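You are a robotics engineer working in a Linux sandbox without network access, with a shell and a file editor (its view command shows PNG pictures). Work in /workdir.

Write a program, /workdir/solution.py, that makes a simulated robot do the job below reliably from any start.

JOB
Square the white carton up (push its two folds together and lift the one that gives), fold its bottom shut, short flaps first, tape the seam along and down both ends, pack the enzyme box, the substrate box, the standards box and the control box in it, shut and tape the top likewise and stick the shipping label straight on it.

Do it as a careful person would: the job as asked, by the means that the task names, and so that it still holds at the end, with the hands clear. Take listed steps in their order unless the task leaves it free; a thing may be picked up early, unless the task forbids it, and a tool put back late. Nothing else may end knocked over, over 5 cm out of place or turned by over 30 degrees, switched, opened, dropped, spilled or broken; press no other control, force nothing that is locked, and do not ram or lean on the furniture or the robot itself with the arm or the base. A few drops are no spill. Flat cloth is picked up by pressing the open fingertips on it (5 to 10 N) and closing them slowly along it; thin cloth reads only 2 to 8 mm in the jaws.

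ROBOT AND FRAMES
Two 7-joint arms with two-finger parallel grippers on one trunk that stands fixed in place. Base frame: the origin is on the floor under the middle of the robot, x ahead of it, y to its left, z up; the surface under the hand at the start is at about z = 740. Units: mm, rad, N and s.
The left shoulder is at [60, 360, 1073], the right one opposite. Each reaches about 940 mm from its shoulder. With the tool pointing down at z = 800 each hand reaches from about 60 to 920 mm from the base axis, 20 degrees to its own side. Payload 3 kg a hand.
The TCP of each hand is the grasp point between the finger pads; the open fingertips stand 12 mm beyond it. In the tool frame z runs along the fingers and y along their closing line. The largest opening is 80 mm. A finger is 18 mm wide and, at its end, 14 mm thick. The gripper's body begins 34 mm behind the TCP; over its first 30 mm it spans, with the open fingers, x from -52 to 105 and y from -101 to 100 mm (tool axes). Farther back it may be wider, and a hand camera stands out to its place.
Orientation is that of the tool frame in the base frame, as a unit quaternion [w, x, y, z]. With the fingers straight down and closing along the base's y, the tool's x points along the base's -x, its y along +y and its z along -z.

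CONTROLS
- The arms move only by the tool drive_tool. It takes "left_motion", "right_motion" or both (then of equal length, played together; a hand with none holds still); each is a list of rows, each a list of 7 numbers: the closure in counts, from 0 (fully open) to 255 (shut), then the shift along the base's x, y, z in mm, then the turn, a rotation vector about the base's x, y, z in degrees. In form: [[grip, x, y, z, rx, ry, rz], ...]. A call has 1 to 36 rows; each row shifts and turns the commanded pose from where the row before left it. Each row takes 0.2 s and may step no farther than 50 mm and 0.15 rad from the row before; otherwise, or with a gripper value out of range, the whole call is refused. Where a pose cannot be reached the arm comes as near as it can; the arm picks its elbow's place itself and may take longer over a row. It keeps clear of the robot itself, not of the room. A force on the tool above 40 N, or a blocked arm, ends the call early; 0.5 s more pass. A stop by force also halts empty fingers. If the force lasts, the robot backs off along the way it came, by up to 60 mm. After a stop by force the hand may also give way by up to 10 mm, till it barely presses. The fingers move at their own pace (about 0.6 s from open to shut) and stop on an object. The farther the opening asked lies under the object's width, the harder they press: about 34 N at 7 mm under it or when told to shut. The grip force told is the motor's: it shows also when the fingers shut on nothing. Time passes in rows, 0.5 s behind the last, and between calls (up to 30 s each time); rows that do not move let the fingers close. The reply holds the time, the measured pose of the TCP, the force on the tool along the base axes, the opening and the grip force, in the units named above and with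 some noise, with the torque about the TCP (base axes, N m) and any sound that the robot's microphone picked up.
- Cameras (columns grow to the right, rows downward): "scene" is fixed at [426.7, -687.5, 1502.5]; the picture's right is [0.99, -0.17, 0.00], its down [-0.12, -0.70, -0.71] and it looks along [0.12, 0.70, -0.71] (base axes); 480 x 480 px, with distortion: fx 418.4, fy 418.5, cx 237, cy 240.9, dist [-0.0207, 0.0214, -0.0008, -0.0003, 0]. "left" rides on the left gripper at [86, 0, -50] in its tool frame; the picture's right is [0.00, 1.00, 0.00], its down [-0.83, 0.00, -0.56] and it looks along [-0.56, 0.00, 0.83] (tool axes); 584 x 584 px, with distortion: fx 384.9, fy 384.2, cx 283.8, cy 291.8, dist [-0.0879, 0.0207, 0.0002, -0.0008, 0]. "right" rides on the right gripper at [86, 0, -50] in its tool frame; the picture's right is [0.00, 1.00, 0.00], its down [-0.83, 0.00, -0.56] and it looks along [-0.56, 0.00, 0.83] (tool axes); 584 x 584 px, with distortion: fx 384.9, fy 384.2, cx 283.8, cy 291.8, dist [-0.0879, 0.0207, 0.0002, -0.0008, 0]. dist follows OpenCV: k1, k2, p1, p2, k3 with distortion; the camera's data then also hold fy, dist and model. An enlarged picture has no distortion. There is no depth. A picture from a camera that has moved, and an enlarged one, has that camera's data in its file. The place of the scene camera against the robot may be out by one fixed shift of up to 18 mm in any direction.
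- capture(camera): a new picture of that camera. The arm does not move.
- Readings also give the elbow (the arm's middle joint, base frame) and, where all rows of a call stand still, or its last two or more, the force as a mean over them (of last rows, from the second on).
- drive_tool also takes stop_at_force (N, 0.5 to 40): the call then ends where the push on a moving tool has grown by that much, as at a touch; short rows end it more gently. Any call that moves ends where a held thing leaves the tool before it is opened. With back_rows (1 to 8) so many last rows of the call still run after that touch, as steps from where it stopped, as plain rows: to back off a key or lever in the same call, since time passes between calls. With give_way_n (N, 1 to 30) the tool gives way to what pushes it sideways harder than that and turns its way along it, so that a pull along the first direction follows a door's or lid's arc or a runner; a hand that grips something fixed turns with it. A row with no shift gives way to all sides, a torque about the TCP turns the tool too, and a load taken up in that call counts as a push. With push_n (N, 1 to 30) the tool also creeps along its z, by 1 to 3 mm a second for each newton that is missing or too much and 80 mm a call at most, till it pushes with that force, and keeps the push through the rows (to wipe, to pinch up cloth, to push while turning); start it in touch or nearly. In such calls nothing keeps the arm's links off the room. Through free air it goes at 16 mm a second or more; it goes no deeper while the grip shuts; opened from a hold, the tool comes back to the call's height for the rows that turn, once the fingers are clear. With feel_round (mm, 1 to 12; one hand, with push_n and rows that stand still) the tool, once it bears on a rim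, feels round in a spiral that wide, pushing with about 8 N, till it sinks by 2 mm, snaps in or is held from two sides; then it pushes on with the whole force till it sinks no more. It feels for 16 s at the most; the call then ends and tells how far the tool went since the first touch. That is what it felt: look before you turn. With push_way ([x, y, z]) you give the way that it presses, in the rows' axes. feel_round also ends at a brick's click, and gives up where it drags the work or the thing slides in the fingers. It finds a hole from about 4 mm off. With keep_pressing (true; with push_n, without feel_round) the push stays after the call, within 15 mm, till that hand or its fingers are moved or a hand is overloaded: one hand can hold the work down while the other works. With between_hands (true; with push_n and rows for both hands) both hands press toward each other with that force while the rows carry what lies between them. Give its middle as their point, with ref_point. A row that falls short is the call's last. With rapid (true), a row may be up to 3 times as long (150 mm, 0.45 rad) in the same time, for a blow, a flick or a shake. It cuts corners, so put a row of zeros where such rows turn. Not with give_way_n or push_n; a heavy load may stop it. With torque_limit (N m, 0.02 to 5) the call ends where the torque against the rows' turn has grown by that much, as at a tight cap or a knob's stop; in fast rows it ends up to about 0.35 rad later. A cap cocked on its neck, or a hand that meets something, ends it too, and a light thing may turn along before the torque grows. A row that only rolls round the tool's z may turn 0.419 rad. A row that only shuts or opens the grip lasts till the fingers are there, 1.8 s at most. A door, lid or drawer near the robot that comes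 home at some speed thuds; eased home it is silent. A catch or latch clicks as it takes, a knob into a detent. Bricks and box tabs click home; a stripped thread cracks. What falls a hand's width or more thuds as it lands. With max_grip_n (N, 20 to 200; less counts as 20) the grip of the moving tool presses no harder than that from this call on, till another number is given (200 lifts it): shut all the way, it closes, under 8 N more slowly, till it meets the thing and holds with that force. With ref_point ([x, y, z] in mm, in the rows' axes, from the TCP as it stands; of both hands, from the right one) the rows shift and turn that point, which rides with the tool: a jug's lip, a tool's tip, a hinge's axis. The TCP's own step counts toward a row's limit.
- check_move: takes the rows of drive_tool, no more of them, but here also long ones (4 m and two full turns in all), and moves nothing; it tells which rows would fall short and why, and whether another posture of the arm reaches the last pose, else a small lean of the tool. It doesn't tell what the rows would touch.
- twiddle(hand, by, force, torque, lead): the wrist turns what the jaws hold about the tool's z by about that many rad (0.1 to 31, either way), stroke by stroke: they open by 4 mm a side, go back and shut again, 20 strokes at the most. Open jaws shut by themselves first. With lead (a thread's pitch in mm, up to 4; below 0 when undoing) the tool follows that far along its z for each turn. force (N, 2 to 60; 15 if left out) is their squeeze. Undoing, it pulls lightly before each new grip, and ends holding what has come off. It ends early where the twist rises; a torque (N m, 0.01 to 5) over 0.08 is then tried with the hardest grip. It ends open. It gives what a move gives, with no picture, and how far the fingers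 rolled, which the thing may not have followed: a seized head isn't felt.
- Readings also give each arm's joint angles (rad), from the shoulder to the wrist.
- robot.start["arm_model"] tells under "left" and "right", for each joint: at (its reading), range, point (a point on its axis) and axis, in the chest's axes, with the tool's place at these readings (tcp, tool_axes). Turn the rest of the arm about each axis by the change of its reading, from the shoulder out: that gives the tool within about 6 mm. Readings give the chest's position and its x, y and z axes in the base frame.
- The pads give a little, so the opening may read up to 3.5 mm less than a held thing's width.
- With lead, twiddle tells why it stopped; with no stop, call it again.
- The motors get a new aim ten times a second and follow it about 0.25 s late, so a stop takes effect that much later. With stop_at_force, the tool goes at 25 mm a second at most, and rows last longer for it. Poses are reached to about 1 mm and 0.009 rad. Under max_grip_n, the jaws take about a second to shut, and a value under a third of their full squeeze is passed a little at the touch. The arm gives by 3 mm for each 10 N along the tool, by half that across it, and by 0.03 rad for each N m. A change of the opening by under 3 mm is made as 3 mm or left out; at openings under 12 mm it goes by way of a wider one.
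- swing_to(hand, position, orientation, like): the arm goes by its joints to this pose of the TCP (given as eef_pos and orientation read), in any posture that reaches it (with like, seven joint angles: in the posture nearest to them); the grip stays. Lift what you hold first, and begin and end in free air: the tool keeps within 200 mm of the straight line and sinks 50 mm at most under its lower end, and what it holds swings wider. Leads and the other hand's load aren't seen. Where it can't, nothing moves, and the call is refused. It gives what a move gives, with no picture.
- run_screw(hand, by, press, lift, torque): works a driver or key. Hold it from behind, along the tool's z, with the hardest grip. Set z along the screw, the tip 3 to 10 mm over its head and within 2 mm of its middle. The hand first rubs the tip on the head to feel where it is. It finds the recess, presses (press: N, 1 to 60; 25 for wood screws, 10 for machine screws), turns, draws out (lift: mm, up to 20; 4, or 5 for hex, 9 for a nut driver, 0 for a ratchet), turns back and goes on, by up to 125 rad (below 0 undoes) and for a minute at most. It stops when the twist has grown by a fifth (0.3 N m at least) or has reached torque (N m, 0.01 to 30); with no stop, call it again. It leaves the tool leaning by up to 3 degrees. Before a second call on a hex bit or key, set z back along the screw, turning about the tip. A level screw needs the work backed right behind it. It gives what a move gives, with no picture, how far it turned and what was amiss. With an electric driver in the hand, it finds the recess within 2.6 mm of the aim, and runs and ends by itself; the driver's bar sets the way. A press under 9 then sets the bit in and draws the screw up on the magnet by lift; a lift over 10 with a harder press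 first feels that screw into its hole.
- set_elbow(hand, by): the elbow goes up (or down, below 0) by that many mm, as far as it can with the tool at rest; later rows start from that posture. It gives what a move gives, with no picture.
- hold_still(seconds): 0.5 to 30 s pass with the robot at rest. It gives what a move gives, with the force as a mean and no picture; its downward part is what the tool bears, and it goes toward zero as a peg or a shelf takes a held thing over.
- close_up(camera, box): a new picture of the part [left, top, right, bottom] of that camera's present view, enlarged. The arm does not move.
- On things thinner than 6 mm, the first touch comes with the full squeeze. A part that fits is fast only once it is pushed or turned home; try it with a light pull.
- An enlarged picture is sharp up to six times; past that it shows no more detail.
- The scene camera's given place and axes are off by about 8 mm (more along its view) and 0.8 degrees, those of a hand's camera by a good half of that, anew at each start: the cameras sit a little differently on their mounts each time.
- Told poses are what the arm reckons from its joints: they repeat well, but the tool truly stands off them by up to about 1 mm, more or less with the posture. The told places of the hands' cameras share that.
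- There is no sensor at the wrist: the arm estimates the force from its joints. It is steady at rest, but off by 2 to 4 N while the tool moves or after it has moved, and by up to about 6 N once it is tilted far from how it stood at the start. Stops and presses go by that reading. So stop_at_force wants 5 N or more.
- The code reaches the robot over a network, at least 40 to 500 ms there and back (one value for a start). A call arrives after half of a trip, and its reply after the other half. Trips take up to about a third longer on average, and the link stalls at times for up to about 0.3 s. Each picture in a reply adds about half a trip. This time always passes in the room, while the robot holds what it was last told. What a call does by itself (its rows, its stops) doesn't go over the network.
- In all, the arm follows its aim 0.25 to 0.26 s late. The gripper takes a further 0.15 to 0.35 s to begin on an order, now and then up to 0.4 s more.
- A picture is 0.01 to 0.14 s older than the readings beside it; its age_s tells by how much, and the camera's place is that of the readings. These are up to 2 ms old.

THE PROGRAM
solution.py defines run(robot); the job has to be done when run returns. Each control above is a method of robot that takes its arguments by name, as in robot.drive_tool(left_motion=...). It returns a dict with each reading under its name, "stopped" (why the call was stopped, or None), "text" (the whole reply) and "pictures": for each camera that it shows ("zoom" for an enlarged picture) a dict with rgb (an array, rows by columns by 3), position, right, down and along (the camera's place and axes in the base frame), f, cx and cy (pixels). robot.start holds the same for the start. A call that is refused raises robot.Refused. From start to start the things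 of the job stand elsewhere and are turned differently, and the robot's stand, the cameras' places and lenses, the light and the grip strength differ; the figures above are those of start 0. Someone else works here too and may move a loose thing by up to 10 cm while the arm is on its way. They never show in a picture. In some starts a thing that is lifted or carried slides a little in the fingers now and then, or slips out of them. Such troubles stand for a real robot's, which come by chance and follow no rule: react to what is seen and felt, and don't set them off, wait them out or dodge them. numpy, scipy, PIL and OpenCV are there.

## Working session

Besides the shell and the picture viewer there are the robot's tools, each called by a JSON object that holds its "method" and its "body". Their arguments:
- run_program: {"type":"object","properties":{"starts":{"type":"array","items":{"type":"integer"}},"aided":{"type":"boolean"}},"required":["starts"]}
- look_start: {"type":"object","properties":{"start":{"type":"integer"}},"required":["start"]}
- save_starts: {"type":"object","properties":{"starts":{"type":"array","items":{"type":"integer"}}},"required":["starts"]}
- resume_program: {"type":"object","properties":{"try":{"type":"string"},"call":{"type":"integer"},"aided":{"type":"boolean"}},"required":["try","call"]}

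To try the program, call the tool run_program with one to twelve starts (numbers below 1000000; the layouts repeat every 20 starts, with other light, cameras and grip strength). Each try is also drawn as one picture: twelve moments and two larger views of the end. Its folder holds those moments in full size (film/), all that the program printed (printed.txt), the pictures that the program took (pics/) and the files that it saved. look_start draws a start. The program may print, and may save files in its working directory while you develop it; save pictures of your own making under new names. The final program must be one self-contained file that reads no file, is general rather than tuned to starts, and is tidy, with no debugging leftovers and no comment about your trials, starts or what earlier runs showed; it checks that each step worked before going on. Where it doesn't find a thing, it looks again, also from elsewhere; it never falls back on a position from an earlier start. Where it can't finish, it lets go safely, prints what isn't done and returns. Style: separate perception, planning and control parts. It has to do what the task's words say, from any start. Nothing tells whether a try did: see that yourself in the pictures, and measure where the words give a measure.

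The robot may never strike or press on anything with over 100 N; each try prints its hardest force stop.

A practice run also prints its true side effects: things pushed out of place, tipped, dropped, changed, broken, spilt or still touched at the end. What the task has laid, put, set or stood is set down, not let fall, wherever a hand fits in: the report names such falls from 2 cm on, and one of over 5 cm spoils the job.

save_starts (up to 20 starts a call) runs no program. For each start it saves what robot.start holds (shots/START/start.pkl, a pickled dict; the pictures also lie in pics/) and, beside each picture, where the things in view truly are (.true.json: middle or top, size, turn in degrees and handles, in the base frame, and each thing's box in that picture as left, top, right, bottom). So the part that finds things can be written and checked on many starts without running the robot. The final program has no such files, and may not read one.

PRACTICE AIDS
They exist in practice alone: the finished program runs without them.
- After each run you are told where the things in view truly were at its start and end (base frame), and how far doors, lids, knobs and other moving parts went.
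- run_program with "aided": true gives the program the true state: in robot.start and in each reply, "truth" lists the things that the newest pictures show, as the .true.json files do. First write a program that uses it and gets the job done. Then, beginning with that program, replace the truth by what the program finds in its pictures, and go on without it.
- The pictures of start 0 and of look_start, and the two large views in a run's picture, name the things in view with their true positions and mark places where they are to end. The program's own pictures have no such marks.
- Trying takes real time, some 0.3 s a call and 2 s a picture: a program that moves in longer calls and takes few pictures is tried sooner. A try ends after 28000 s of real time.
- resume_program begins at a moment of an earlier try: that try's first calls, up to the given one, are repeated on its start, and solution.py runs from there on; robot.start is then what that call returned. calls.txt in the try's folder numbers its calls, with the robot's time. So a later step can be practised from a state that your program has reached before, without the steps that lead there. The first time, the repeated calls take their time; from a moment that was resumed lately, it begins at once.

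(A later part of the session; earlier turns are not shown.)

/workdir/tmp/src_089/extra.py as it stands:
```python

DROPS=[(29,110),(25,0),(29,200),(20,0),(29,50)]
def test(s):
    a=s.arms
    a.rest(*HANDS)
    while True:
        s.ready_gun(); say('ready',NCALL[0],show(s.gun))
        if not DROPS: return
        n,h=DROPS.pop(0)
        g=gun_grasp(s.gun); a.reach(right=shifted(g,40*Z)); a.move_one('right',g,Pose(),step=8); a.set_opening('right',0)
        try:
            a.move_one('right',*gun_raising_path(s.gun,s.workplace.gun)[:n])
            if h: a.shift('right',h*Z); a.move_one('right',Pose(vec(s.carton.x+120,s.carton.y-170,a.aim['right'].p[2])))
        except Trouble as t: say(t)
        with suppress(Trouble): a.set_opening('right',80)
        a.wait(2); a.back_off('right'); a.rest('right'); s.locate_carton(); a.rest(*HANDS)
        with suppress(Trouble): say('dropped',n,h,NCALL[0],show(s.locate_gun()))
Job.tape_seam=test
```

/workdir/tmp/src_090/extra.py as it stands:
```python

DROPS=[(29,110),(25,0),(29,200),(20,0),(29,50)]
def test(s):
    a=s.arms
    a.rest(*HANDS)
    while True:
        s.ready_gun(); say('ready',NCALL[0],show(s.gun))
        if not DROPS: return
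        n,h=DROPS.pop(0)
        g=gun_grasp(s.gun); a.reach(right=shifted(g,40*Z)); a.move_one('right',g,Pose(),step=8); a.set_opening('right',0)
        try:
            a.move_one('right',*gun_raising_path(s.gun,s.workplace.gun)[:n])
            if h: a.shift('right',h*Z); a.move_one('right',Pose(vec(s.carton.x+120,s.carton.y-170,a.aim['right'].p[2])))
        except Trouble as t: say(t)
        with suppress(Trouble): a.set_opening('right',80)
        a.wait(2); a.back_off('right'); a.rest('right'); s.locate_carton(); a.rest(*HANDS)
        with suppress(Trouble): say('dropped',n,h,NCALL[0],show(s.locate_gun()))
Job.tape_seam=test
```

```bash
cd /workdir; sed -n 368,608p src/job.py; sed -n 775,841p src/job.py; cat src/extra.py
```

```text
    # ---- taping ----

    def bring_carton(self, goal):
        for _ in range(3):
            if self.carton.near(goal, 25, 6):
                return
            self.arms.rest(*HANDS)
            self.arms.drag("left", carton_sliding_path(self.carton, goal), 110)
            self.locate_carton(self.carton.towards(goal))
            self.arms.rest(*HANDS)

    def lead_gun(self, hand, path):
        """Grips the fallen gun in the first pose and lets it go in the last."""
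        arms, grasp = self.arms, opened(path[0], 80 if self.gun.on_edge else 60)
        behind = shifted(grasp, -60 * grasp.R[:, 2])
        above = behind._replace(p=vec(*behind.p[:2], TABLE_Z + 300))
        arms.move_one(hand, Pose(R=rot(Z, WRIST_MIDDLE) @ DOWN), above, exact=False)
        arms.reach(**{hand: above})
        arms.move_one(hand, behind, gentle=True)
        arms.set_down(hand, grasp, 7)
        arms.set_opening(hand, 0)
        self.note("relay")
        try:
            arms.move_one(hand, *path, step=12, turn=5, exact=False)
            self.note("relaid")
        finally:
            arms.set_opening(hand, grasp.opening)
            arms.back_off(hand)

    def pull_gun(self, stops):
        hand = min(HANDS, key=lambda side: level_distance(self.gun.to_base(GUN_ROLL), SHOULDER[side]))
        if towing := gun_towing_path(stops):
            self.lead_gun(hand, towing)
        else:
            self.arms.drag(hand, gun_pulling_path(stops, hand), 150)

    def shift_gun(self):
        """One move that brings a fallen gun nearer to lying ready."""
        workplace = self.workplace
        *_, goal = stops = gun_pulling_stops(self.gun, workplace.gun_spot)
        if workplace.has_room_at(gun_hold(self.gun)) or self.gun.near(goal, 40, 181):
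            path, goal = gun_recovery(workplace, self.gun)
            self.lead_gun("right", path)
        else:
            self.pull_gun(stops)
        self.gun = goal

    def gun_lies_ready(self):
        with suppress(NotSeen):
            return self.workplace.has_ready(self.locate_gun())
        return False

    def ready_gun(self):
        """Lays the gun back in its place if it has been moved or has fallen."""
        for _ in range(TRIES):
            if self.gun_lies_ready():
                self.bring_carton(self.workplace.standing)
                return
            aside = self.workplace.aside_from(self.gun)
            if self.carton.y < aside.y - 25:
                self.bring_carton(aside)
            self.locate_gun()
            self.arms.rest("right")
            self.shift_gun()
        raise Hopeless("the tape gun doesn't come to lie in its place")

    def take_gun(self):
        arms = self.arms
        arms.rest("right")
        self.gun = find_gun(self.look(**gun_view_poses(self.gun)), self.workplace.table.holds)
        if not self.workplace.has_ready(self.gun):
            raise Trouble("the tape gun doesn't lie ready")
        grasp = gun_grasp(self.gun)
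        arms.reach(right=shifted(grasp, 40 * Z))
        arms.move_one("right", shifted(grasp, 12 * Z), step=10)
        arms.set_down("right", grasp, 4)
        arms.set_opening("right", 0)
        if abs(arms.width("right") - 1 - GUN_HANDLE_WIDTH) > 4:
            arms.set_opening("right", grasp.opening)
            raise Trouble("the tape gun isn't in the fingers")
        self.gun_slip = np.zeros(2)
        self.note("gripped")
        arms.move_one("right", *gun_raising_path(self.gun, self.workplace.gun))
        self.note("raised")

    def put_gun_back(self):
        """Lays it where it first lay. How early it touches down tells how far it has slid in the pads."""
        arms, home = self.arms, self.workplace.gun
        above = shifted(gun_raising_path(home, home)[-1], 80 * Z)
        standing = shifted(above, -103 * Z)
        arms.move_one("right", shifted(above, max(arms.aim["right"].p[2] - above.p[2], 0) * Z), step=30, exact=False)
        arms.reach(right=above)
        arms.set_down("right", standing, 110)
        slid = arms.aim["right"].p[2] - standing.p[2]
        self.note(f"slid {slid:.0f}")
        *path, lying = gun_raising_path(home, home, GUN_GRIP - slid * X)[::-1]
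        try:
            arms.move_one("right", *path, step=10, turn=4.5)
            arms.set_down("right", lying, 25, turn=2)
        finally:
            self.note("laid")
            self.gun, self.gun_slip = home, None
            arms.set_opening("right", 60)

    def roll(self, *stations, **options):
        """Leads the roller through stations of (along, up, lean, twist), turning about it."""
        path = []
        for station in stations:
            station = np.pad(vec(station), (0, 4 - len(station)))
            count = int(abs(station[2] - self.station[2]) / 3) + 2
            path += [taping_pose(self.carton, self.gun_slip, *s) for s in np.linspace(self.station, station, count)[1:]]
            self.station = station
        self.arms.move_one("right", *path, **options)

    def bear_on(self, station_at, normal, force):
        """Goes deeper by the millimetre till the roller presses with this force; returns how deep."""
        unloaded = self.arms.force("right")
        for depth in range(1, 20):
            self.roll(station_at(depth))
            if (self.arms.force("right") - unloaded) @ normal > force:
                return depth
        raise Trouble("the roller doesn't meet the carton")

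    def hold_flaps_down(self):
        arms, path = self.arms, holding_down_path(self.carton)
        arms.reach(left=shifted(path[0], 45 * Z))
        unloaded = arms.force("left")
        arms.move_one("left", *path, step=10)
        self.note("touching")
        arms.press_down("left", 15, unloaded)
        self.note(f"held {arms.aim['left'].p[2]-path[-1].p[2]:.1f}")
        view = self.look(right=carton_view_poses(self.carton.lid(up=-20))["right"])
        with suppress(NotSeen):
            self.carton = self.carton.towards(find_carton(view, replace(self.carton, left=90, right=90)))

    def aim_roller(self):
        """Shows the roller to the left camera behind the far edge and brings it in line with the seam."""
        arms, carton = self.arms, self.carton
        self.station = vec(155, 24, 0, 0)
        arms.move_one("right", *gun_carrying_path(carton), step=20, exact=False)
        self.note("carried")
        for tolerance in (4, 4, 6, 8):
            arms.reach(right=taping_pose(carton, self.gun_slip, *self.station))
            offset = roller_offset(self.view("left"), carton.lid(155, 0, 24), carton.across)
            if abs(offset).max() < tolerance:
                return
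            self.gun_slip += offset
            if self.gun_slip[1] < -25:
                break
        raise Trouble("the roller doesn't come in line with the seam")

    def check_rips(self, least):
        """The tape is heard to rip off the roll for each length that is laid."""
        if self.arms.sounds.count("rip") < least:
            raise Trouble("the tape doesn't stick")

    def tape_far_end(self):
        """Up the far wall. The handle yields in the pads, so the hand keeps closing in."""
        self.arms.sounds = ""
        self.roll((142, -TAIL), step=20)
        self.note("free")
        self.roll((124, -TAIL), (118, -4), step=3)
        self.note("up")
        self.check_rips(2)
        self.roll((118, 17), step=3)
        self.note("edge")

    def tape_along(self, unstrained):
        """Along the seam, the left hand moving out of the way once the tape holds the flaps."""
        arms, carton = self.arms, self.carton
        start = 118 - 3.2 * gun_twist(arms.width("right") - unstrained)
        self.roll((start, 17, -10), step=4, turn=3)
        up = 16 - self.bear_on(lambda depth: (start, 16 - depth, -10), Z, 7.5)
        self.note(f"top {up}")
        self.roll((45, up - 0.5, -10), step=8)
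        self.note("top")
        self.check_rips(5)
        arms.shift("left", 30 * Z, step=5)
        arms.shift("left", 10 * Z + 230 * carton.across, step=25, exact=False)
        self.roll((-113, up - 0.5, -8), (-113, up - 0.5, -8), (-119, up + 7, -8), step=8)
        self.note("end")

    def tape_near_end(self, unstrained):
        """Over the edge with the handle upright, down the wall with it level, and tilted to cut."""
        arms, carton = self.arms, self.carton
        self.roll((-130, 15, 5), (-139, 9, 25), (-142, 6, 80), step=4, turn=3)
        arms.take_aim_from_readings("right")
        astride_tape = press_pose(carton.lid(60), -carton.along, 0, 80)
        arms.move_one("left", shifted(astride_tape, 30 * Z + 230 * carton.across), exact=False)
        arms.reach(left=shifted(astride_tape, 20 * Z))
        arms.move_one("left", shifted(astride_tape, -6 * Z), step=4)
        twist = gun_twist(arms.width("right") - unstrained)
        self.roll((-140, -9, 80, twist), step=4)
        self.note("round")
        wall = self.bear_on(lambda depth: (depth - 139, -9, 80, twist), -carton.along, 6) - 139
        self.note(f"wall {wall}")
        self.roll((wall + 1.5, -TAIL, 80, twist), step=3)
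        self.note("near wall")
        twist = gun_twist(arms.width("right") - unstrained)
        self.roll((wall - 2, -TAIL, 50, twist), turn=3)
        arms.sounds = ""
        for lean in range(44, 28, -3):
            self.roll(*[(wall - 2, -TAIL, lean, twist)] * 2, turn=1.5)
            if "snap" in arms.sounds:
                break
        self.note(f"cut {lean}")
        self.roll((-175, -TAIL, 40), step=8)

    def seam_is_taped(self):
        carton = self.carton
        if min(carton.left, carton.right) < 70 or min(tape_cover(self.look(**end_view_poses(carton)), carton)) < 0.85:
            return False
        self.carton = replace(carton, left=90, right=90)
        return True

    def tape_seam(self):
        arms = self.arms
        if self.retrying:
            taped = self.seam_is_taped()
            arms.rest(*HANDS)
            self.ready_gun()
            if taped:
                return
        self.hold_flaps_down()
        self.take_gun()
        unstrained = arms.width("right")
        self.aim_roller()
        self.tape_far_end()
        self.tape_along(unstrained)
        self.tape_near_end(unstrained)
        arms.shift("left", 20 * Z, step=5)
        arms.shift("left", 40 * Z + 200 * self.carton.across, exact=False)
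        self.roll((-175, 60, 30), step=30, exact=False)
        self.put_gun_back()
        if not self.gun_lies_ready():
            raise Trouble("the tape gun doesn't lie in its place")
        self.locate_carton(left=90, right=90)
        if not self.seam_is_taped():
            raise Trouble("the tape doesn't cover the seam and both ends")

    def turn_over(self):
    # ---- the whole ----

    def withdraw(self):
        """Puts the gun down and takes the hands clear: first out from under any flap, then up."""
        arms = self.arms
        arms.wait(0.5)
        arms.take_aim_from_readings(*HANDS)
        if self.gun_slip is not None and arms.still_holds("right"):
            arms.move_one("right", Pose(vec(*arms.aim["right"].p[:2], self.carton.lid(up=290)[2])), step=15, exact=False)
            self.put_gun_back()
        self.gun_slip = None
        for hand in HANDS:
            pose = arms.aim[hand]
            if self.carton:
                under_flap = not self.carton.holds(pose.p) and level_distance(pose.p, self.carton.at()) < 220
            else:
                under_flap = abs(pose.R[2, 2]) < 0.5
            if under_flap:
                arms.back_off(hand)
        arms.rest(*HANDS)

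    def attempt(self, step):
        """Does a step; after a Trouble it looks how things stand and begins again."""
        for tried in range(TRIES):
            self.retrying = tried > 0
            try:
                if self.retrying:
                    self.withdraw()
                    if self.carton:
                        self.locate_carton()
                    elif self.tube:
                        self.locate_tube()
                step()
                return True
            except (Trouble, ValueError, cv2.error) as trouble:
                print(f"Trouble: {trouble}.")
                if isinstance(trouble, Hopeless):
                    break
        return False

    def steps(self):
        def closing(face, near_angle):
            return [(f"fold the short flaps of the {face}", partial(self.fold_short_flaps, near_angle)),
                    (f"fold the long flaps of the {face}", self.fold_long_flaps),
                    (f"tape the {face}", self.tape_seam)]

        return [("find the things", self.survey), ("line the boxes up", self.park_boxes),
                ("bring the flat carton to hand", self.place_flat), ("square it up", self.square_up),
                ("stand it bottom up", self.stand_bottom_up), ("spread the bottom's flaps", self.spread_long_flaps),
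                *closing("bottom", 155),
                ("turn the carton over", self.turn_over), ("spread the top's flaps", self.spread_long_flaps),
                ("open the near flap", self.open_near_flap),
                *((f"pack the {name} box", partial(self.pack, name)) for name in BOX_SIZES),
                *closing("top", 124),
                ("turn the carton for the label", self.turn_for_label), ("peel the label off", self.peel_label),
                ("stick the label on", self.stick_label)]


def run(robot):
    job = Job(robot)
    steps = job.steps()
    while steps and job.attempt(steps[0][1]):
        del steps[0]
    with suppress(Trouble):
        job.withdraw()
    print("Not done: " + "; ".join(name for name, _ in steps) if steps else "The job is done.")


RNG=[None]; LEFT=[4]; TRIES=10
_aim=Job.aim_roller; _back=Job.put_gun_back; _ready=Job.ready_gun
def drop(s,tag):
    a=s.arms; p=a.aim['right'].p
    with suppress(Trouble): a.set_opening('right',40)
    a.wait(1); a.set_opening('right',0); LEFT[0]-=1
    raise Trouble(f'drop {tag} {p.round()}')
def aim(s):
    a=s.arms
    if RNG[0] is None: RNG[0]=np.random.default_rng(int(a.robot.start['pictures']['scene']['rgb'].sum()))
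    if not LEFT[0]: _aim(s); s.withdraw(); raise Hopeless('test over')
    r=RNG[0].uniform(0,1.1); way=list(a.in_steps({'right':[*gun_carrying_path(s.carton),taping_pose(s.carton,s.gun_slip,155,24)]},20,8))
    a.move_one('right',*[w['right'] for w in way[:1+int(r*len(way))]],step=21,exact=False)
    drop(s,round(r,2))
def ready(s):
    c=NCALL[0]; n=len(LOG)
    try: _ready(s)
    finally:
        g=[dec(e['got']) for e in LOG[n:] if e['fn']=='find_gun' and 'got' in e]; o=[]
        for x in g:
            if not o or not x.near(o[-1],15,10): o.append(x)
        say(NCALL[0]-c,*[f'{x.x:.0f},{x.y:.0f},{x.yaw:.0f}{x.rest[:4]}' for x in o])
Job.aim_roller=aim; Job.ready_gun=ready
```

```bash
cd /workdir; cat src/arms.py; grep -n "class Gun" -A62 src/base.py
```

```text
# ======================================================================================
# Control
# ======================================================================================

EASY_POSTURE = (0, 0, 0, 2.2, 0, 1, 0)
POINTING_AHEAD = (0.6, 0.3, 0.6, 2.4, -2.1, 1.6, 1.2)
ELBOWS_OUT = {"left": (-0.6, 0.9, 1.0, 1.6, -0.9, 1.3, -0.7), "right": (1.8, 0.7, -1.0, 2.0, 0.7, 0.9, -1.1)}
SAFE_Z = TABLE_Z + 340
TRIES = 8


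class Arms:
    """Moves the hands along lists of poses and keeps the newest readings."""

    def __init__(self, robot):
        self.robot = robot
        self.readings = robot.start
        self.sounds = ""
        self.aim = {hand: opened(self.pose(hand), self.width(hand)) for hand in HANDS}

    def pose(self, hand):
        w, x, y, z = self.readings[hand + "_orientation"]
        return Pose(vec(self.readings[hand + "_eef_pos"]), Rotation.from_quat([x, y, z, w]).as_matrix())

    def force(self, hand):
        return vec(self.readings[hand + "_ft_force"])

    def width(self, hand):
        return self.readings[hand + "_grip_width"]

    def joints(self, hand):
        return vec(self.readings[hand + "_joint angles"])

    def miss(self, hand, goal):
        """How far the hand is from a pose, in mm or in degrees."""
        pose = self.pose(hand)
        return max(np.linalg.norm(pose.p - goal.p), np.degrees(Rotation.from_matrix(pose.R @ goal.R.T).magnitude()))

    def still_holds(self, hand):
        self.wait(1.5)
        return self.width(hand) > 15

    def call(self, control, **arguments):
        try:
            reply = getattr(self.robot, control)(**arguments)
        except self.robot.Refused as refusal:
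            raise Trouble(f"{control} was refused: {refusal}") from refusal
        if "left_eef_pos" in reply:
            self.readings = reply
        self.sounds += str(reply.get("heard") or "")
        return reply

    def picture(self, camera):
        return self.call("capture", camera=camera)["pictures"][camera]

    def wait(self, seconds):
        self.call("hold_still", seconds=seconds)

    def take_aim_from_readings(self, *hands):
        for hand in hands:
            self.aim[hand] = opened(self.pose(hand), self.aim[hand].opening)

    def in_steps(self, paths, step, turn):
        """Cuts equally long paths into rows that the hands play together."""
        last = {hand: self.aim[hand] for hand in paths}
        for poses in zip(*paths.values()):
            goal = {hand: Pose(*(old if new is None else new for old, new in zip(last[hand], pose)))
                    for hand, pose in zip(paths, poses)}
            shift = {hand: goal[hand].p - last[hand].p for hand in paths}
            spin = {hand: Rotation.from_matrix(goal[hand].R @ last[hand].R.T).as_rotvec()
                    for hand in paths}
            count = int(np.ceil(max(max(1, np.linalg.norm(shift[hand]) / step,
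                                        np.linalg.norm(spin[hand]) / np.radians(turn))
                                    for hand in paths)))
            for share in np.arange(1, count + 1) / count:
                yield {hand: Pose(last[hand].p + shift[hand] * share,
                                  Rotation.from_rotvec(spin[hand] * share).as_matrix() @ last[hand].R,
                                  goal[hand].opening) for hand in paths}
            last = goal

    def row_to(self, hand, pose):
        last, self.aim[hand] = self.aim[hand], pose
        closure = int(round(np.clip(255 * (1 - pose.opening / 80), 0, 255)))
        spin = Rotation.from_matrix(pose.R @ last.R.T).as_rotvec(degrees=True)
        return [closure, *map(float, pose.p - last.p), *map(float, spin)]

    def move(self, step=40.0, turn=8.0, exact=True, gentle=False, **paths):
        """Plays left= and/or right= lists of poses, at most `step` and `turn` in a row. A stop
        is a Trouble, and so are a pose out of reach, if `exact`, and a touch, if `gentle`."""
        guard = {"stop_at_force": 10} if gentle else {}
        steps = list(self.in_steps(paths, step, turn))
        while steps:
            reply = self.call("drive_tool", **guard, **{
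                hand + "_motion": [self.row_to(hand, poses[hand]) for poses in steps[:36]] for hand in paths})
            if reply["stopped"]:
                self.take_aim_from_readings(*HANDS)
                raise Trouble(f"the arm stopped: {reply['stopped']}")
            for hand in paths:
                if any(key.startswith(f"{hand} hand out of reach") for key in reply):
                    miss = self.miss(hand, self.aim[hand])
                    self.take_aim_from_readings(hand)
                    if exact and miss > 6:
                        raise Trouble(f"the {hand} hand fell {miss:.0f} mm short")
            # A hand that fell short has farther to go to the next step.
            steps = list(self.in_steps({hand: [poses[hand] for poses in steps[36:]] for hand in paths}, 45, 8.5))

    def move_one(self, hand, *poses, **options):
        self.move(**{hand: poses}, **options)

    def move_both(self, pairs, **options):
        left, right = zip(*pairs)
        self.move(left=left, right=right, **options)

    def shift(self, hand, shift, **options):
        self.move_one(hand, Pose(self.aim[hand].p + shift), **options)

    def drag(self, hand, path, clearance):
        """Comes from `clearance` behind the first pose, presses on what lies there and slides it along."""
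        self.reach(**{hand: shifted(path[0], -clearance * path[0].R[:, 2])})
        self.move_one(hand, shifted(path[0], 20 * Z), step=20, exact=False)
        unloaded = self.force(hand)
        self.set_down(hand, shifted(path[0], 4 * Z), 20)
        self.press_down(hand, 6, unloaded)
        depth = self.aim[hand].p - path[0].p
        self.move_one(hand, *(shifted(pose, depth) for pose in path), step=5, turn=3, exact=False)
        self.shift(hand, clearance * Z)

    def back_off(self, hand):
        self.shift(hand, -60 * self.aim[hand].R[:, 2], step=15, exact=False)

    def set_down(self, hand, goal, slack, **options):
        """Moves gently to a pose; what the hand holds may touch down up to `slack` before it."""
        try:
            self.move_one(hand, Pose(goal.p, goal.R), step=4, gentle=True, **options)
        except Trouble:
            if self.miss(hand, goal) > slack:
                raise

    def set_opening(self, hand, opening):
        self.move_one(hand, Pose(opening=opening), Pose())

    def travel(self, **goals):
        """Goes through free air towards one pose a hand. A wide turn leads through the wrist's
        middle position, since the shorter way round may be barred by its stops."""
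        paths = {hand: [goal, Pose(), Pose()] for hand, goal in goals.items()}
        if any(np.trace(goal.R @ self.aim[hand].R.T) < 0 for hand, goal in goals.items()):
            for hand, goal in goals.items():
                paths[hand].insert(0, Pose((self.aim[hand].p + goal.p) / 2, DOWN))
        self.move(exact=False, **paths)

    def reach(self, **goals):
        """Travels, and makes up for what the way fell short."""
        self.travel(**goals)
        if any(self.miss(hand, goal) > 3 for hand, goal in goals.items()):
            self.wait(0.5)
            self.take_aim_from_readings(*goals)
            self.move(**{hand: [goal, Pose()] for hand, goal in goals.items()})
        self.take_aim_from_readings(*goals)

    def swing(self, hand, pose, posture):
        """Goes by the joints to a pose high in free air, in the posture nearest the given one."""
        x, y, z, w = map(float, Rotation.from_matrix(pose.R).as_quat())
        reply = self.call("swing_to", hand=hand, position=list(map(float, pose.p)),
                          orientation=[w, x, y, z], like=list(map(float, posture)))
        self.take_aim_from_readings(hand)
        if reply["stopped"]:
            raise Trouble(f"the arm stopped: {reply['stopped']}")

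    def keep_posture(self, hand, pose, posture, slack):
        """Swings the arm back if any joint has strayed from this posture by more than `slack` rad."""
        if np.abs(self.joints(hand) - posture).max() > slack:
            self.swing(hand, pose, posture)

    def untwist(self):
        """Brings an elbow that has wandered aside up again. The hands have to be high."""
        for hand in HANDS:
            joints = self.joints(hand)
            if abs(joints[2]) > 1.3 or joints[1] < -0.8:
                self.swing(hand, self.pose(hand), EASY_POSTURE)

    def raise_left_elbow(self):
        """Up and a little inwards. The hand has to be high."""
        self.call("set_elbow", hand="left", by=200)
        outwards = self.joints("left")[2] + 0.35
        if abs(outwards) > 0.3:
            self.swing("left", self.aim["left"], self.joints("left") + outwards * vec(0.9, 0, -1, 0, 0.3, 0, 0))

    def reach_side_by_side(self, **goals):
        """For poses one behind the other: the elbows are turned outwards first, high up, since
        the forearms would bar each other's way."""
        high = {hand: goal._replace(p=vec(goal.p[0], goal.p[1] + 170 * (hand == "left"), SAFE_Z))
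                for hand, goal in goals.items()}
        self.travel(**high)
        for hand in HANDS:
            self.swing(hand, high[hand], ELBOWS_OUT[hand])
        self.reach(**goals)

    def press_down(self, hand, force, unloaded):
        """Goes deeper in small steps till the hand presses with this force."""
        for _ in range(8):
            if self.force(hand)[2] - unloaded[2] < force:
                self.shift(hand, -1.5 * Z)

    def rise(self, *hands):
        """Straight up, to above everything on the table."""
        self.move(exact=False, **{hand: [Pose(np.maximum(self.aim[hand].p, (-np.inf, -np.inf, SAFE_Z)))]
                                  for hand in hands})

    def rest(self, *hands):
        """Up and to the hand's own side, and out of any twisted posture."""
        rest = {hand: Pose(vec(480, SHOULDER[hand][1] * 1.2, SAFE_Z), DOWN) for hand in hands}
        self.rise(*hands)
        for hand in hands:
            if abs(self.joints(hand)[6]) > 2.4:
                self.swing(hand, rest[hand], EASY_POSTURE)
        self.move(exact=False, **{hand: [rest[hand]] for hand in hands})
        for hand in hands:
            self.keep_posture(hand, rest[hand], EASY_POSTURE, 0.8)

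167:class Gun(Place):
168-    """The tape gun, the part of it that it rests on, and how far it has rocked on its roll."""
169-    rest: str = "plate"
170-    rock: float = 0.0
171-
172-    @property
173-    def on_edge(self):
174-        return self.rest not in ("plate", "hub")
175-
176-    @property
177-    def pitch(self):
178-        return GUN_RESTS[self.rest][1] + self.rock
179-
180-    @property
181-    def tilt(self):
182-        return rot(Y, -self.pitch) @ rot(X, GUN_RESTS[self.rest][0])
183-
184-    def to_base(self, points):
185-        return super().to_base(points @ self.tilt.T - Z * (GUN_TAPE @ self.tilt[2]).min())
186-
187-
188-@dataclass
189-class Tube(Place):
190-    """The carton lying on its front wall, `along` from bottom to top; flat at a corner of 0."""
191-    corner: float = 2.0
192-
193-    @property
194-    def flat(self):
195-        return self.corner < 10
196-
197-    def wall_direction(self, corner):
198-        return -self.across * cos(corner) + Z * sin(corner)
199-
200-
201-@dataclass
202-class Carton(Place):
203-    """The standing carton, `along` its seam. Its upper flaps stand up at 0 and are shut at 90."""
204-    rim: float = RIM_UPRIGHT
205-    left: float = 0.0
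206-    right: float = 0.0
207-    near_flap: float = 0.0
208-    far_flap: float = 0.0
209-    skew: float = 0.0
210-
211-    @property
212-    def shut(self):
213-        return min(self.left, self.right) > 85
214-
215-    def holds(self, points):
216-        return (abs(self.to_own(points)[..., :2]) < (HALF_LENGTH + 12, HALF_WIDTH + 12)).all(-1)
217-
218-    def lid(self, along=0.0, across=0.0, up=0.0):
219-        """A point given from the middle of the shut upper face."""
220-        return self.at(along, across, self.rim + CARD / 2 + up)
221-
222-
223-@dataclass
224-class Table:
225-    front: float
226-    left: float
227-    leaflet_foot: Place
228-
229-    def holds(self, points):
```

```bash
cd /workdir; grep -n "^GUN_" -A1 src/base.py | head -40; ./p 092_start1 | tail -22 | cut -c1-200; ./q 092_start1 351 355; ls runs/092_start1 runs/092_start1/pics | head -30
```

```text
101:GUN_GRIP, GUN_HANDLE_END, GUN_HANDLE_WIDTH = vec(-45, -18, 41.5), vec(-132, -18, 31), 22.0
102:GUN_ROLLER = vec(141.5, -50.5, 29)
103:GUN_ROLL, GUN_ROLL_RADIUS = vec(36.3, 9, 54), 54.0
104:GUN_EXTREMES = vec(GUN_ROLLER - 2 * Z, GUN_HANDLE_END, (36, 48, 27))
105:GUN_HUB = circle(GUN_ROLL, 35.3)
106:GUN_HANDLE = (CORNERS[:, None] * (59.4, 4.9, 10.4) + (-87.6, -18, 30.7)
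107-              + 5.4 * unit([c for c in itertools.product((-1, 0, 1), repeat=3) if any(c)])).reshape(-1, 3)
108:GUN_ROLLER_RIMS = np.vstack([circle(GUN_ROLLER + up * Z, 12) for up in (-29, 25)])
109:GUN_ROLL_RIMS = np.vstack([circle(GUN_ROLL + up * Z, GUN_ROLL_RADIUS) for up in (-50, 0)])
110:GUN_PLATE = vec((-38, -31, 0), (-38, 22, 0), (64, 22, 0), (145, -47, 0), (141, -58, 0), (57, -47, 0))
111:GUN_TAPE = np.vstack([GUN_ROLL_RIMS, GUN_ROLLER_RIMS])
112-# The parts that it can rest on, and how it is then rolled and pitched.
113:GUN_RESTS = {"plate": (0, 0), "hub": (180, 0), "roll": (-90, 21.7), "tape": (-90, -49), "roller": (90, 6.6)}
114-
  527 gun  470.6 -45.7 145.5 hub 0.0  s0.00 {'plate': (0.33), 'hub': (0.77), 'roll': (0.22), 'tape': (0.29), 'roller': (0.31)} 
  534 gun  470.9 -45.4 145.2 hub 0.0  s0.00 {'plate': (0.34), 'hub': (0.78), 'roll': (0.24), 'tape': (0.16), 'roller': (0.31)} 
  STOP 544 stopped in row 9 (right hand): the force on the tool changed by as much as was asked; the  [ 480.  432. 1078.] [499. -80. 810.]
22 471,-46,145hub
AGAIN tape1 544 row 9 (right hand): the force on the tool changed by as much as was asked
  544  l[ 0 -2  0]w80.0q-0.0,-0.4,-0.1,2.4,-0.1,1.1,-0.1 r[ 1 -2  1]w60.0q-0.0,0.5,0.6,2.2,-0.6,0.6,1.7 
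  553 carton  460.2 264.3 -0.5 187.0 52.9 54.1 89.6 91.0 -3.6  s0.66  
  560 gun  469.8 -46.2 143.5 hub 0.0  s0.00 {'plate': (0.33), 'hub': (0.78), 'roll': (0.24), 'tape': (0.29), 'roller': (0.31)} 
  567 gun  469.9 -47.0 143.6 hub 0.0  s0.00 {'plate': (0.33), 'hub': (0.77), 'roll': (0.22), 'tape': (0.29), 'roller': (0.31)} 
  STOP 575 stopped in row 8 (right hand): the force on the tool changed by as much as was asked; the  [ 478.  432. 1078.] [497. -83. 811.]
20 470,-46,143hub
AGAIN tape1 575 row 8 (right hand): the force on the tool changed by as much as was asked
  575  l[ 1 -2  1]w80.0q-0.0,-0.4,-0.1,2.4,-0.1,1.1,-0.1 r[ 1 -1  1]w60.1q-1.7,-0.6,2.3,2.3,0.6,0.6,0.8 
  584 carton  460.3 263.8 -0.7 187.0 52.8 54.1 89.6 91.0 -3.4  s0.68  
  swing 587 right [-1.1, -0.6, 0.8, 2.4, 0.4, 1.2, -0.5]
  592 gun  469.0 -47.0 141.8 hub 0.0  s0.00 {'plate': (0.33), 'hub': (0.77), 'roll': (0.23), 'tape': (0.29), 'roller': (0.3)} 
  599 gun  469.1 -46.9 141.6 hub 0.0  s0.00 {'plate': (0.33), 'hub': (0.78), 'roll': (0.23), 'tape': (0.16), 'roller': (0.3)} 
  STOP 607 stopped in row 9 (right hand): the force on the tool changed by as much as was asked; the  [ 479.  432. 1078.] [494. -84. 811.]
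20 469,-47,142hub
AGAIN tape1 607 row 9 (right hand): the force on the tool changed by as much as was asked
  607  l[ 0 -2 -1]w80.0q-0.0,-0.4,-0.1,2.4,-0.0,1.1,-0.1 r[ 0 -1  2]w60.1q0.2,0.4,0.4,2.3,-0.5,0.6,1.6 
FAILED tape1
  STOP 354 row 9 (right hand) [ 480.  432. 1079.] [519. -64. 811.]
  354  r[2 0 1]w60.1q-0.0,0.6,0.6,2.1,-0.7,0.7,1.4 
runs/092_start1:
calls.txt
film
film.png
log.pkl
log.txt
pics
printed.txt
solution.py

runs/092_start1/pics:
000_left.json
000_left.png
000_right.json
000_right.png
000_scene.json
000_scene.png
004_left.json
004_left.png
005_right.json
005_right.png
008_left.json
008_left.png
009_right.json
009_right.png
011_left.json
011_left.png
012_right.json
012_right.png
015_left.json
```

```bash
cd /workdir; ./p 092_start7 | tail -14 | cut -c1-200; H=l ./q 092_start7 359 364; cat src/aid.py | sed -n 1,99p | cut -c1-220
```

```text
  520  l[0 2 1]w80.0q0.8,1.1,-0.7,0.5,0.2,1.7,2.0 r[1 1 0]w79.6q-0.1,-0.4,-0.0,2.4,-0.0,1.1,-0.2 
  short 523 left 38 [0.77, 1.12, -0.69, 0.48, 0.24, 1.76, 2.0]
  swing 525 left [1.0, -0.8, -1.0, 2.4, -0.7, 1.3, 0.4]
  short 527 right 81 [0.57, 1.02, 0.58, 0.45, -0.22, 1.64, -0.97]
  529 carton  462.5 445.2 0.8 187.0 50.8 53.7 91.6 92.3 -0.8  s0.58  
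  536 gun  733.2 150.6 -98.8 roll -1.0  s0.00 {'plate': (0.3), 'hub': (0.31), 'roll': (0.82), 'tape': (0.81), 'roller': (0.4)} 
  543 gun  733.2 150.4 -98.8 roll -1.0  s0.00 {'plate': (0.3), 'hub': (0.3), 'roll': (0.82), 'tape': (0.8), 'roller': (0.4)} 
  short 548 left 12 [0.79, 1.13, -0.76, 0.52, 0.32, 1.74, 2.07]
  short 549 left 11 [0.77, 1.15, -0.74, 0.46, 0.29, 1.77, 2.02]
  short 551 left 11 [0.78, 1.14, -0.73, 0.48, 0.27, 1.76, 2.0]
20 733,151,-99roll
AGAIN tape1 551 the left hand fell 11 mm short.
  551  l[ 0  2 -1]w80.0q0.8,1.1,-0.7,0.5,0.3,1.8,2.0 r[ 0  1 -2]w79.6q-0.3,-0.4,0.1,2.4,0.1,1.1,-0.2 
FAILED tape1
  short 360 left 12 [0.77, 1.15, -0.75, 0.45, 0.31, 1.77, 2.08]
  short 361 left 12 [0.77, 1.15, -0.75, 0.45, 0.3, 1.77, 2.05]
  short 363 left 12 [0.77, 1.15, -0.74, 0.46, 0.3, 1.77, 2.04]
  363  l[1 0 1]w80.0q0.8,1.1,-0.7,0.5,0.3,1.8,2.0 

# ---------------- development only ----------------
import pickle,base64,time
np.set_printoptions(precision=1,suppress=True,linewidth=200)
import builtins
OUT=open('log.txt','w')
def print(*a): builtins.print(*[str(x).replace('np.float64','').replace('np.float32','') for x in a],file=OUT,flush=True)
def say(*a): print(*a); builtins.print(*[str(x)[:130] for x in a])
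TRUE={}; FIRST={}; FRESH=set(); LOG=[]; NCALL=[0]; RIPS=[0]; PICS=[]
def soak(r,moved):
    if moved: FRESH.clear(); PICS.clear()
    for t in r.get('truth') or []: TRUE[t['name']]=t; FIRST.setdefault(t['name'],t); FRESH.add(t['name'])
_call=Arms.call
def call(s,control,**k):
    if control=='swing_to': print('  swing',NCALL[0]+1,k['hand'],np.round(s.readings[k['hand']+'_joint angles'],1).tolist())
    r=_call(s,control,**k); NCALL[0]+=1; RIPS[0]+=str(r.get('heard')).count('rip'); soak(r,control not in('capture','swing_to'))
    if r.get('heard') and set(str(r['heard']).replace(',',' ').replace("'",' ').replace('[',' ').replace(']',' ').split())-{'rip'}: print('  heard',NCALL[0],str(r['heard'])[:60])
    if r.get('stopped'): print('  STOP',NCALL[0],r['stopped'][:90],*[np.round(r[h+'_eef_pos']) for h in HANDS])
    for key in r:
        if 'out of reach' in key: h=key.split()[0]; d=np.linalg.norm(s.pose(h).p-s.aim[h].p); print('  short',NCALL[0],h,round(d),np.round(r[h+'_joint angles'],2).tolist())
    return r
Arms.call=call
def true_gun(): t=TRUE['blue tape gun']; return Gun(*t['centre'][:2],t['yaw'])
def true_label(): t=TRUE['shipping label']; return Place(*t['centre'][:2],t['yaw']+90)
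def true_box(n):
    t=TRUE[n+' box']; L,W,H=BOX_SIZES[n]; h=t['foot_top_z'][1]-t['foot_top_z'][0]; size=min([(L,W,H),(L,H,W),(H,W,L)],key=lambda s:abs(s[2]-h))
    return Box(*t['centre'][:2],t['yaw'] if size[2]!=L else 102,size)
def true_tube():
    t=TRUE['white carton']; w=[n for n in('white carton left wall','white carton right wall') if n in FRESH]
    return Tube(*t['centre'][:2],t['yaw']+90,TRUE[w[0]]['now'] if w else 180-TRUE['white carton back wall']['now'])
def true_carton(g):
    up=g.rim==RIM_UPRIGHT; s=-1 if up else 1; own={'front':(0,HALF_WIDTH),'back':(0,-HALF_WIDTH),'left':(s*HALF_LENGTH,0),'right':(-s*HALF_LENGTH,0)}; P=[];Q=[]
    for n in FRESH:
        w=n.split()
        if n=='white carton': P.append(own['front']); Q.append(TRUE[n]['centre'][:2])
        elif w[0]=='white' and w[-1]=='wall': P.append(own[w[2]]); Q.append(TRUE[n]['centre'][:2])
        elif w[0]=='white' and w[-1]=='flap': P.append(own[w[2]]); Q.append(TRUE[n]['pivot'][:2])
    P=np.c_[np.array(P),np.zeros(len(P))]; Q=np.array(Q); P[:,0]+=P[:,1]*s*cos(true_tube().corner)
    x=optimize.least_squares(lambda x:(Place(*x).to_base(P)[:,:2]-Q).ravel(),[g.x,g.y,g.yaw])
    if abs(x.fun).max()>2.5: print('TRUTH FIT',abs(x.fun).max())
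    a=lambda n,d:TRUE[k]['now'] if (k:=f"white carton {n} {'top' if up else 'bottom'} flap") in FRESH else d
    return Carton(*x.x,g.rim,a('front',g.left),a('back',g.right),a('left' if up else 'right',g.near_flap),a('right' if up else 'left',g.far_flap))
def show(o): return ' '.join(f'{v:.1f}' if np.isscalar(v) and not isinstance(v,str) else str(v) for v in vars(o).values()) if hasattr(o,'yaw') else str(o)
def note(s,tag):
    a=s.arms; snd=RIPS[0]; RIPS[0]=0
    print(' ',NCALL[0],tag,*[f"{h[0]}{a.force(h).round().astype(int)}w{a.width(h):.1f}q"+','.join(f'{v:.1f}' for v in a.readings[h+'_joint angles']) for h in HANDS],f'rip{snd}' if snd else '')
Job.note=note
JOB=[None]
def watch(nm,true):
    f=globals()[nm]
    def w(views,*a):
        e=dict(fn=nm,step=JOB[0].now,call=NCALL[0],eyes=[list(v.picture['position']) for v in views],args=[enc(x) for x in a if not callable(x)],mounts=JOB[0].mounts,true=None); LOG.append(e); STAT.clear()
        try: t=true(*a) if FRESH else None; e['true']=enc(t)
        except Exception as x: t=None
        try: o=f(views,*a)
        except Trouble as x: print('  unseen',NCALL[0],nm,x,round(STAT.get('support',0),2)); raise
        e['got']=enc(o); d={k:v-getattr(t,k) for k,v in vars(o).items() if k not in('rim','size','skew','rest','rock')} if t else {}
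        if nm=='find_gun' and t: d=dict(zip('xy',o.to_base(29*Z)-t.at()),yaw=wrap(d['yaw']))
        if nm=='find_box' and t: d['yaw']=wrap(d['yaw'],180); d['h']=o.size[2]-t.size[2]
        if nm=='find_carton' and min(o.left,o.right)>35: d.pop('near_flap',0); d.pop('far_flap',0)
        bad={k:round(float(v),1) for k,v in d.items() if abs(v)>{'x':3.5,'y':3.5,'yaw':2.5,'h':0}.get(k,6)}
        inside=f'{JOB[0].carton.to_own(o.at()).round()[:2]}' if nm=='find_box' and len(a)>2 else ''
        print(' ',NCALL[0],nm[5:],a[0] if nm=='find_box' else '',show(o),inside,'s%.2f'%STAT.get('support',0),STAT.get('box',''),bad or '')
        if bad and JOB[0].now not in('survey','park'): say('  off',NCALL[0],JOB[0].now,nm,bad)
        return o
    globals()[nm]=w
watch('find_tube',lambda g:true_tube()); watch('find_carton',true_carton); watch('find_box',lambda n,*a:true_box(n)); watch('find_gun',lambda a:true_gun()); watch('find_label',lambda a:true_label())
for nm in('tape_cover','print_cover'):
    def w(*a,_f=globals()[nm],_n=nm): o=_f(*a); (say if np.min(o)<(.95 if _n[0]=='t' else .12) else print)(' ',_n,NCALL[0],np.round(o,2).tolist()); return o
    globals()[nm]=w
for nm in('roller_offset','label_lies_at'):
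    def w(*a,_f=globals()[nm],_n=nm): STAT.clear(); o=_f(*a); (say if np.abs(o).max()>7 or _n[0]=='r' and STAT['support']<.6 else print)(' ',_n,NCALL[0],o,'s%.2f'%STAT.get('support',0),TRUE.get('blue tape gun',{}).get('t
    globals()[nm]=w
def enc(o):
    if hasattr(o,'__dataclass_fields__'): return ('@',type(o).__name__,{k:enc(v) for k,v in vars(o).items()})
    return {k:enc(v) for k,v in o.items()} if isinstance(o,dict) else o
def dec(o):
    if isinstance(o,tuple) and len(o) and isinstance(o[0],str) and o[0]=='@': return globals()[o[1]](**dec(o[2]))
    return {k:dec(v) for k,v in o.items()} if isinstance(o,dict) else o
def state(j): return enc({k:v for k,v in vars(j).items() if k not in('arms',)})
NAMES='survey park flat square stand open1 short1 long1 tape1 flip open2 near enzyme substrate standards control short2 long2 tape2 turn peel label'.split()
_print=print
def print(*a):
    if str(a[0]).startswith('Trouble'): say('AGAIN',JOB[0].now,NCALL[0],a[0].replace('Trouble: ','').replace('the arm stopped: stopped in ','').replace('the force on the tool passed its limit','force').split(' (the')[0].
    else: _print(*a)
def run(robot):
    global TRIES
    soak(robot.start,True); j=JOB[0]=Job(robot); steps=list(zip(NAMES,[f for _,f in j.steps()],strict=True)); marks={}
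    if FROM:
        d=pickle.loads(base64.b64decode(FROM[1])); vars(j).update(dec(d['state'])); NCALL[0]=d['call']; TRUE.update(d['true']); steps=steps[NAMES.index(FROM[0]):]
    try:
        for n,f in steps:
            j.now=n; j.arms.wait(.5); marks[n]=dict(call=NCALL[0],state=state(j),true=dict(TRUE)); print(n,NCALL[0],j.arms.readings['time'])
            if n==UPTO: return
            if not j.attempt(f): say('FAILED',n); return
        if 'shipping label' in TRUE: t=TRUE['shipping label']; say('label',j.carton.to_own(vec(t['centre'])),round(t['yaw']+90-j.carton.yaw,1),t['foot_top_z'])
        j.withdraw()
    finally:
        pickle.dump(dict(marks=marks,log=LOG),open('log.pkl','wb'))
```

```bash
cd /workdir; ls runs/092_start1/pics | grep scene | grep png | tr '\n' ' '; ls runs/092_start10/pics | grep scene | grep png | tr '\n' ' ';  ls runs/092_start7/pics | grep scene | grep png | tr '\n' ' '; for r in 1 10 19; do ./p 092_start$r | grep -B1 "STOP" | grep -A1 hub | head -4 | cut -c1-60,130-200; done
```

```text
000_scene.png 210_scene.png 403_scene.png 435_scene.png 468_scene.png 500_scene.png 532_scene.png 565_scene.png 599_scene.png 631_scene.png 664_scene.png 000_scene.png 034_scene.png 217_scene.png 361_scene.png 523_scene.png 632_scene.png 663_scene.png 694_scene.png 725_scene.png 755_scene.png 785_scene.png 815_scene.png 000_scene.png 089_scene.png 235_scene.png 284_scene.png 333_scene.png 416_scene.png 448_scene.png 480_scene.png 513_scene.png 545_scene.png 578_scene.png 610_scene.png   344 gun  481.4 -36.9 160.1 hub 0.0  s0.00 {'plate': (0.36)
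  STOP 354 stopped in row 9 (right hand): the force on the t64. 811.]
--
  377 gun  479.9 -38.2 159.5 hub 0.0  s0.00 {'plate': (0.35)
  566 gun  615.5 -163.3 -124.1 hub 0.0  s0.00 {'plate': (0.3
  STOP 574 stopped in row 9 (right hand): the force on the t-131.  808.]
--
  596 gun  615.6 -164.3 -125.6 hub 0.0  s0.00 {'plate': (0.3
  298 gun  553.7 -83.5 89.8 hub 0.0  s0.00 {'plate': (0.28),
  STOP 306 stopped in row 9 (right hand): the force on the t-125.  808.]
--
  329 gun  552.3 -82.9 88.0 hub 0.0  s0.00 {'plate': (0.28),
```

```bash
cd /workdir; python3 - <<'E'
import cv2,numpy as np
ims=[]
for f in ['runs/092_start1/pics/403_scene.png','runs/092_start10/pics/632_scene.png','runs/092_start7/pics/416_scene.png']:
    im=cv2.imread(f)[90:390,140:440]; ims.append(cv2.resize(im,(520,520),interpolation=cv2.INTER_CUBIC))
cv2.imwrite('tmp/m1.jpg',np.hstack(ims))
E
```

```text
(no output)
```

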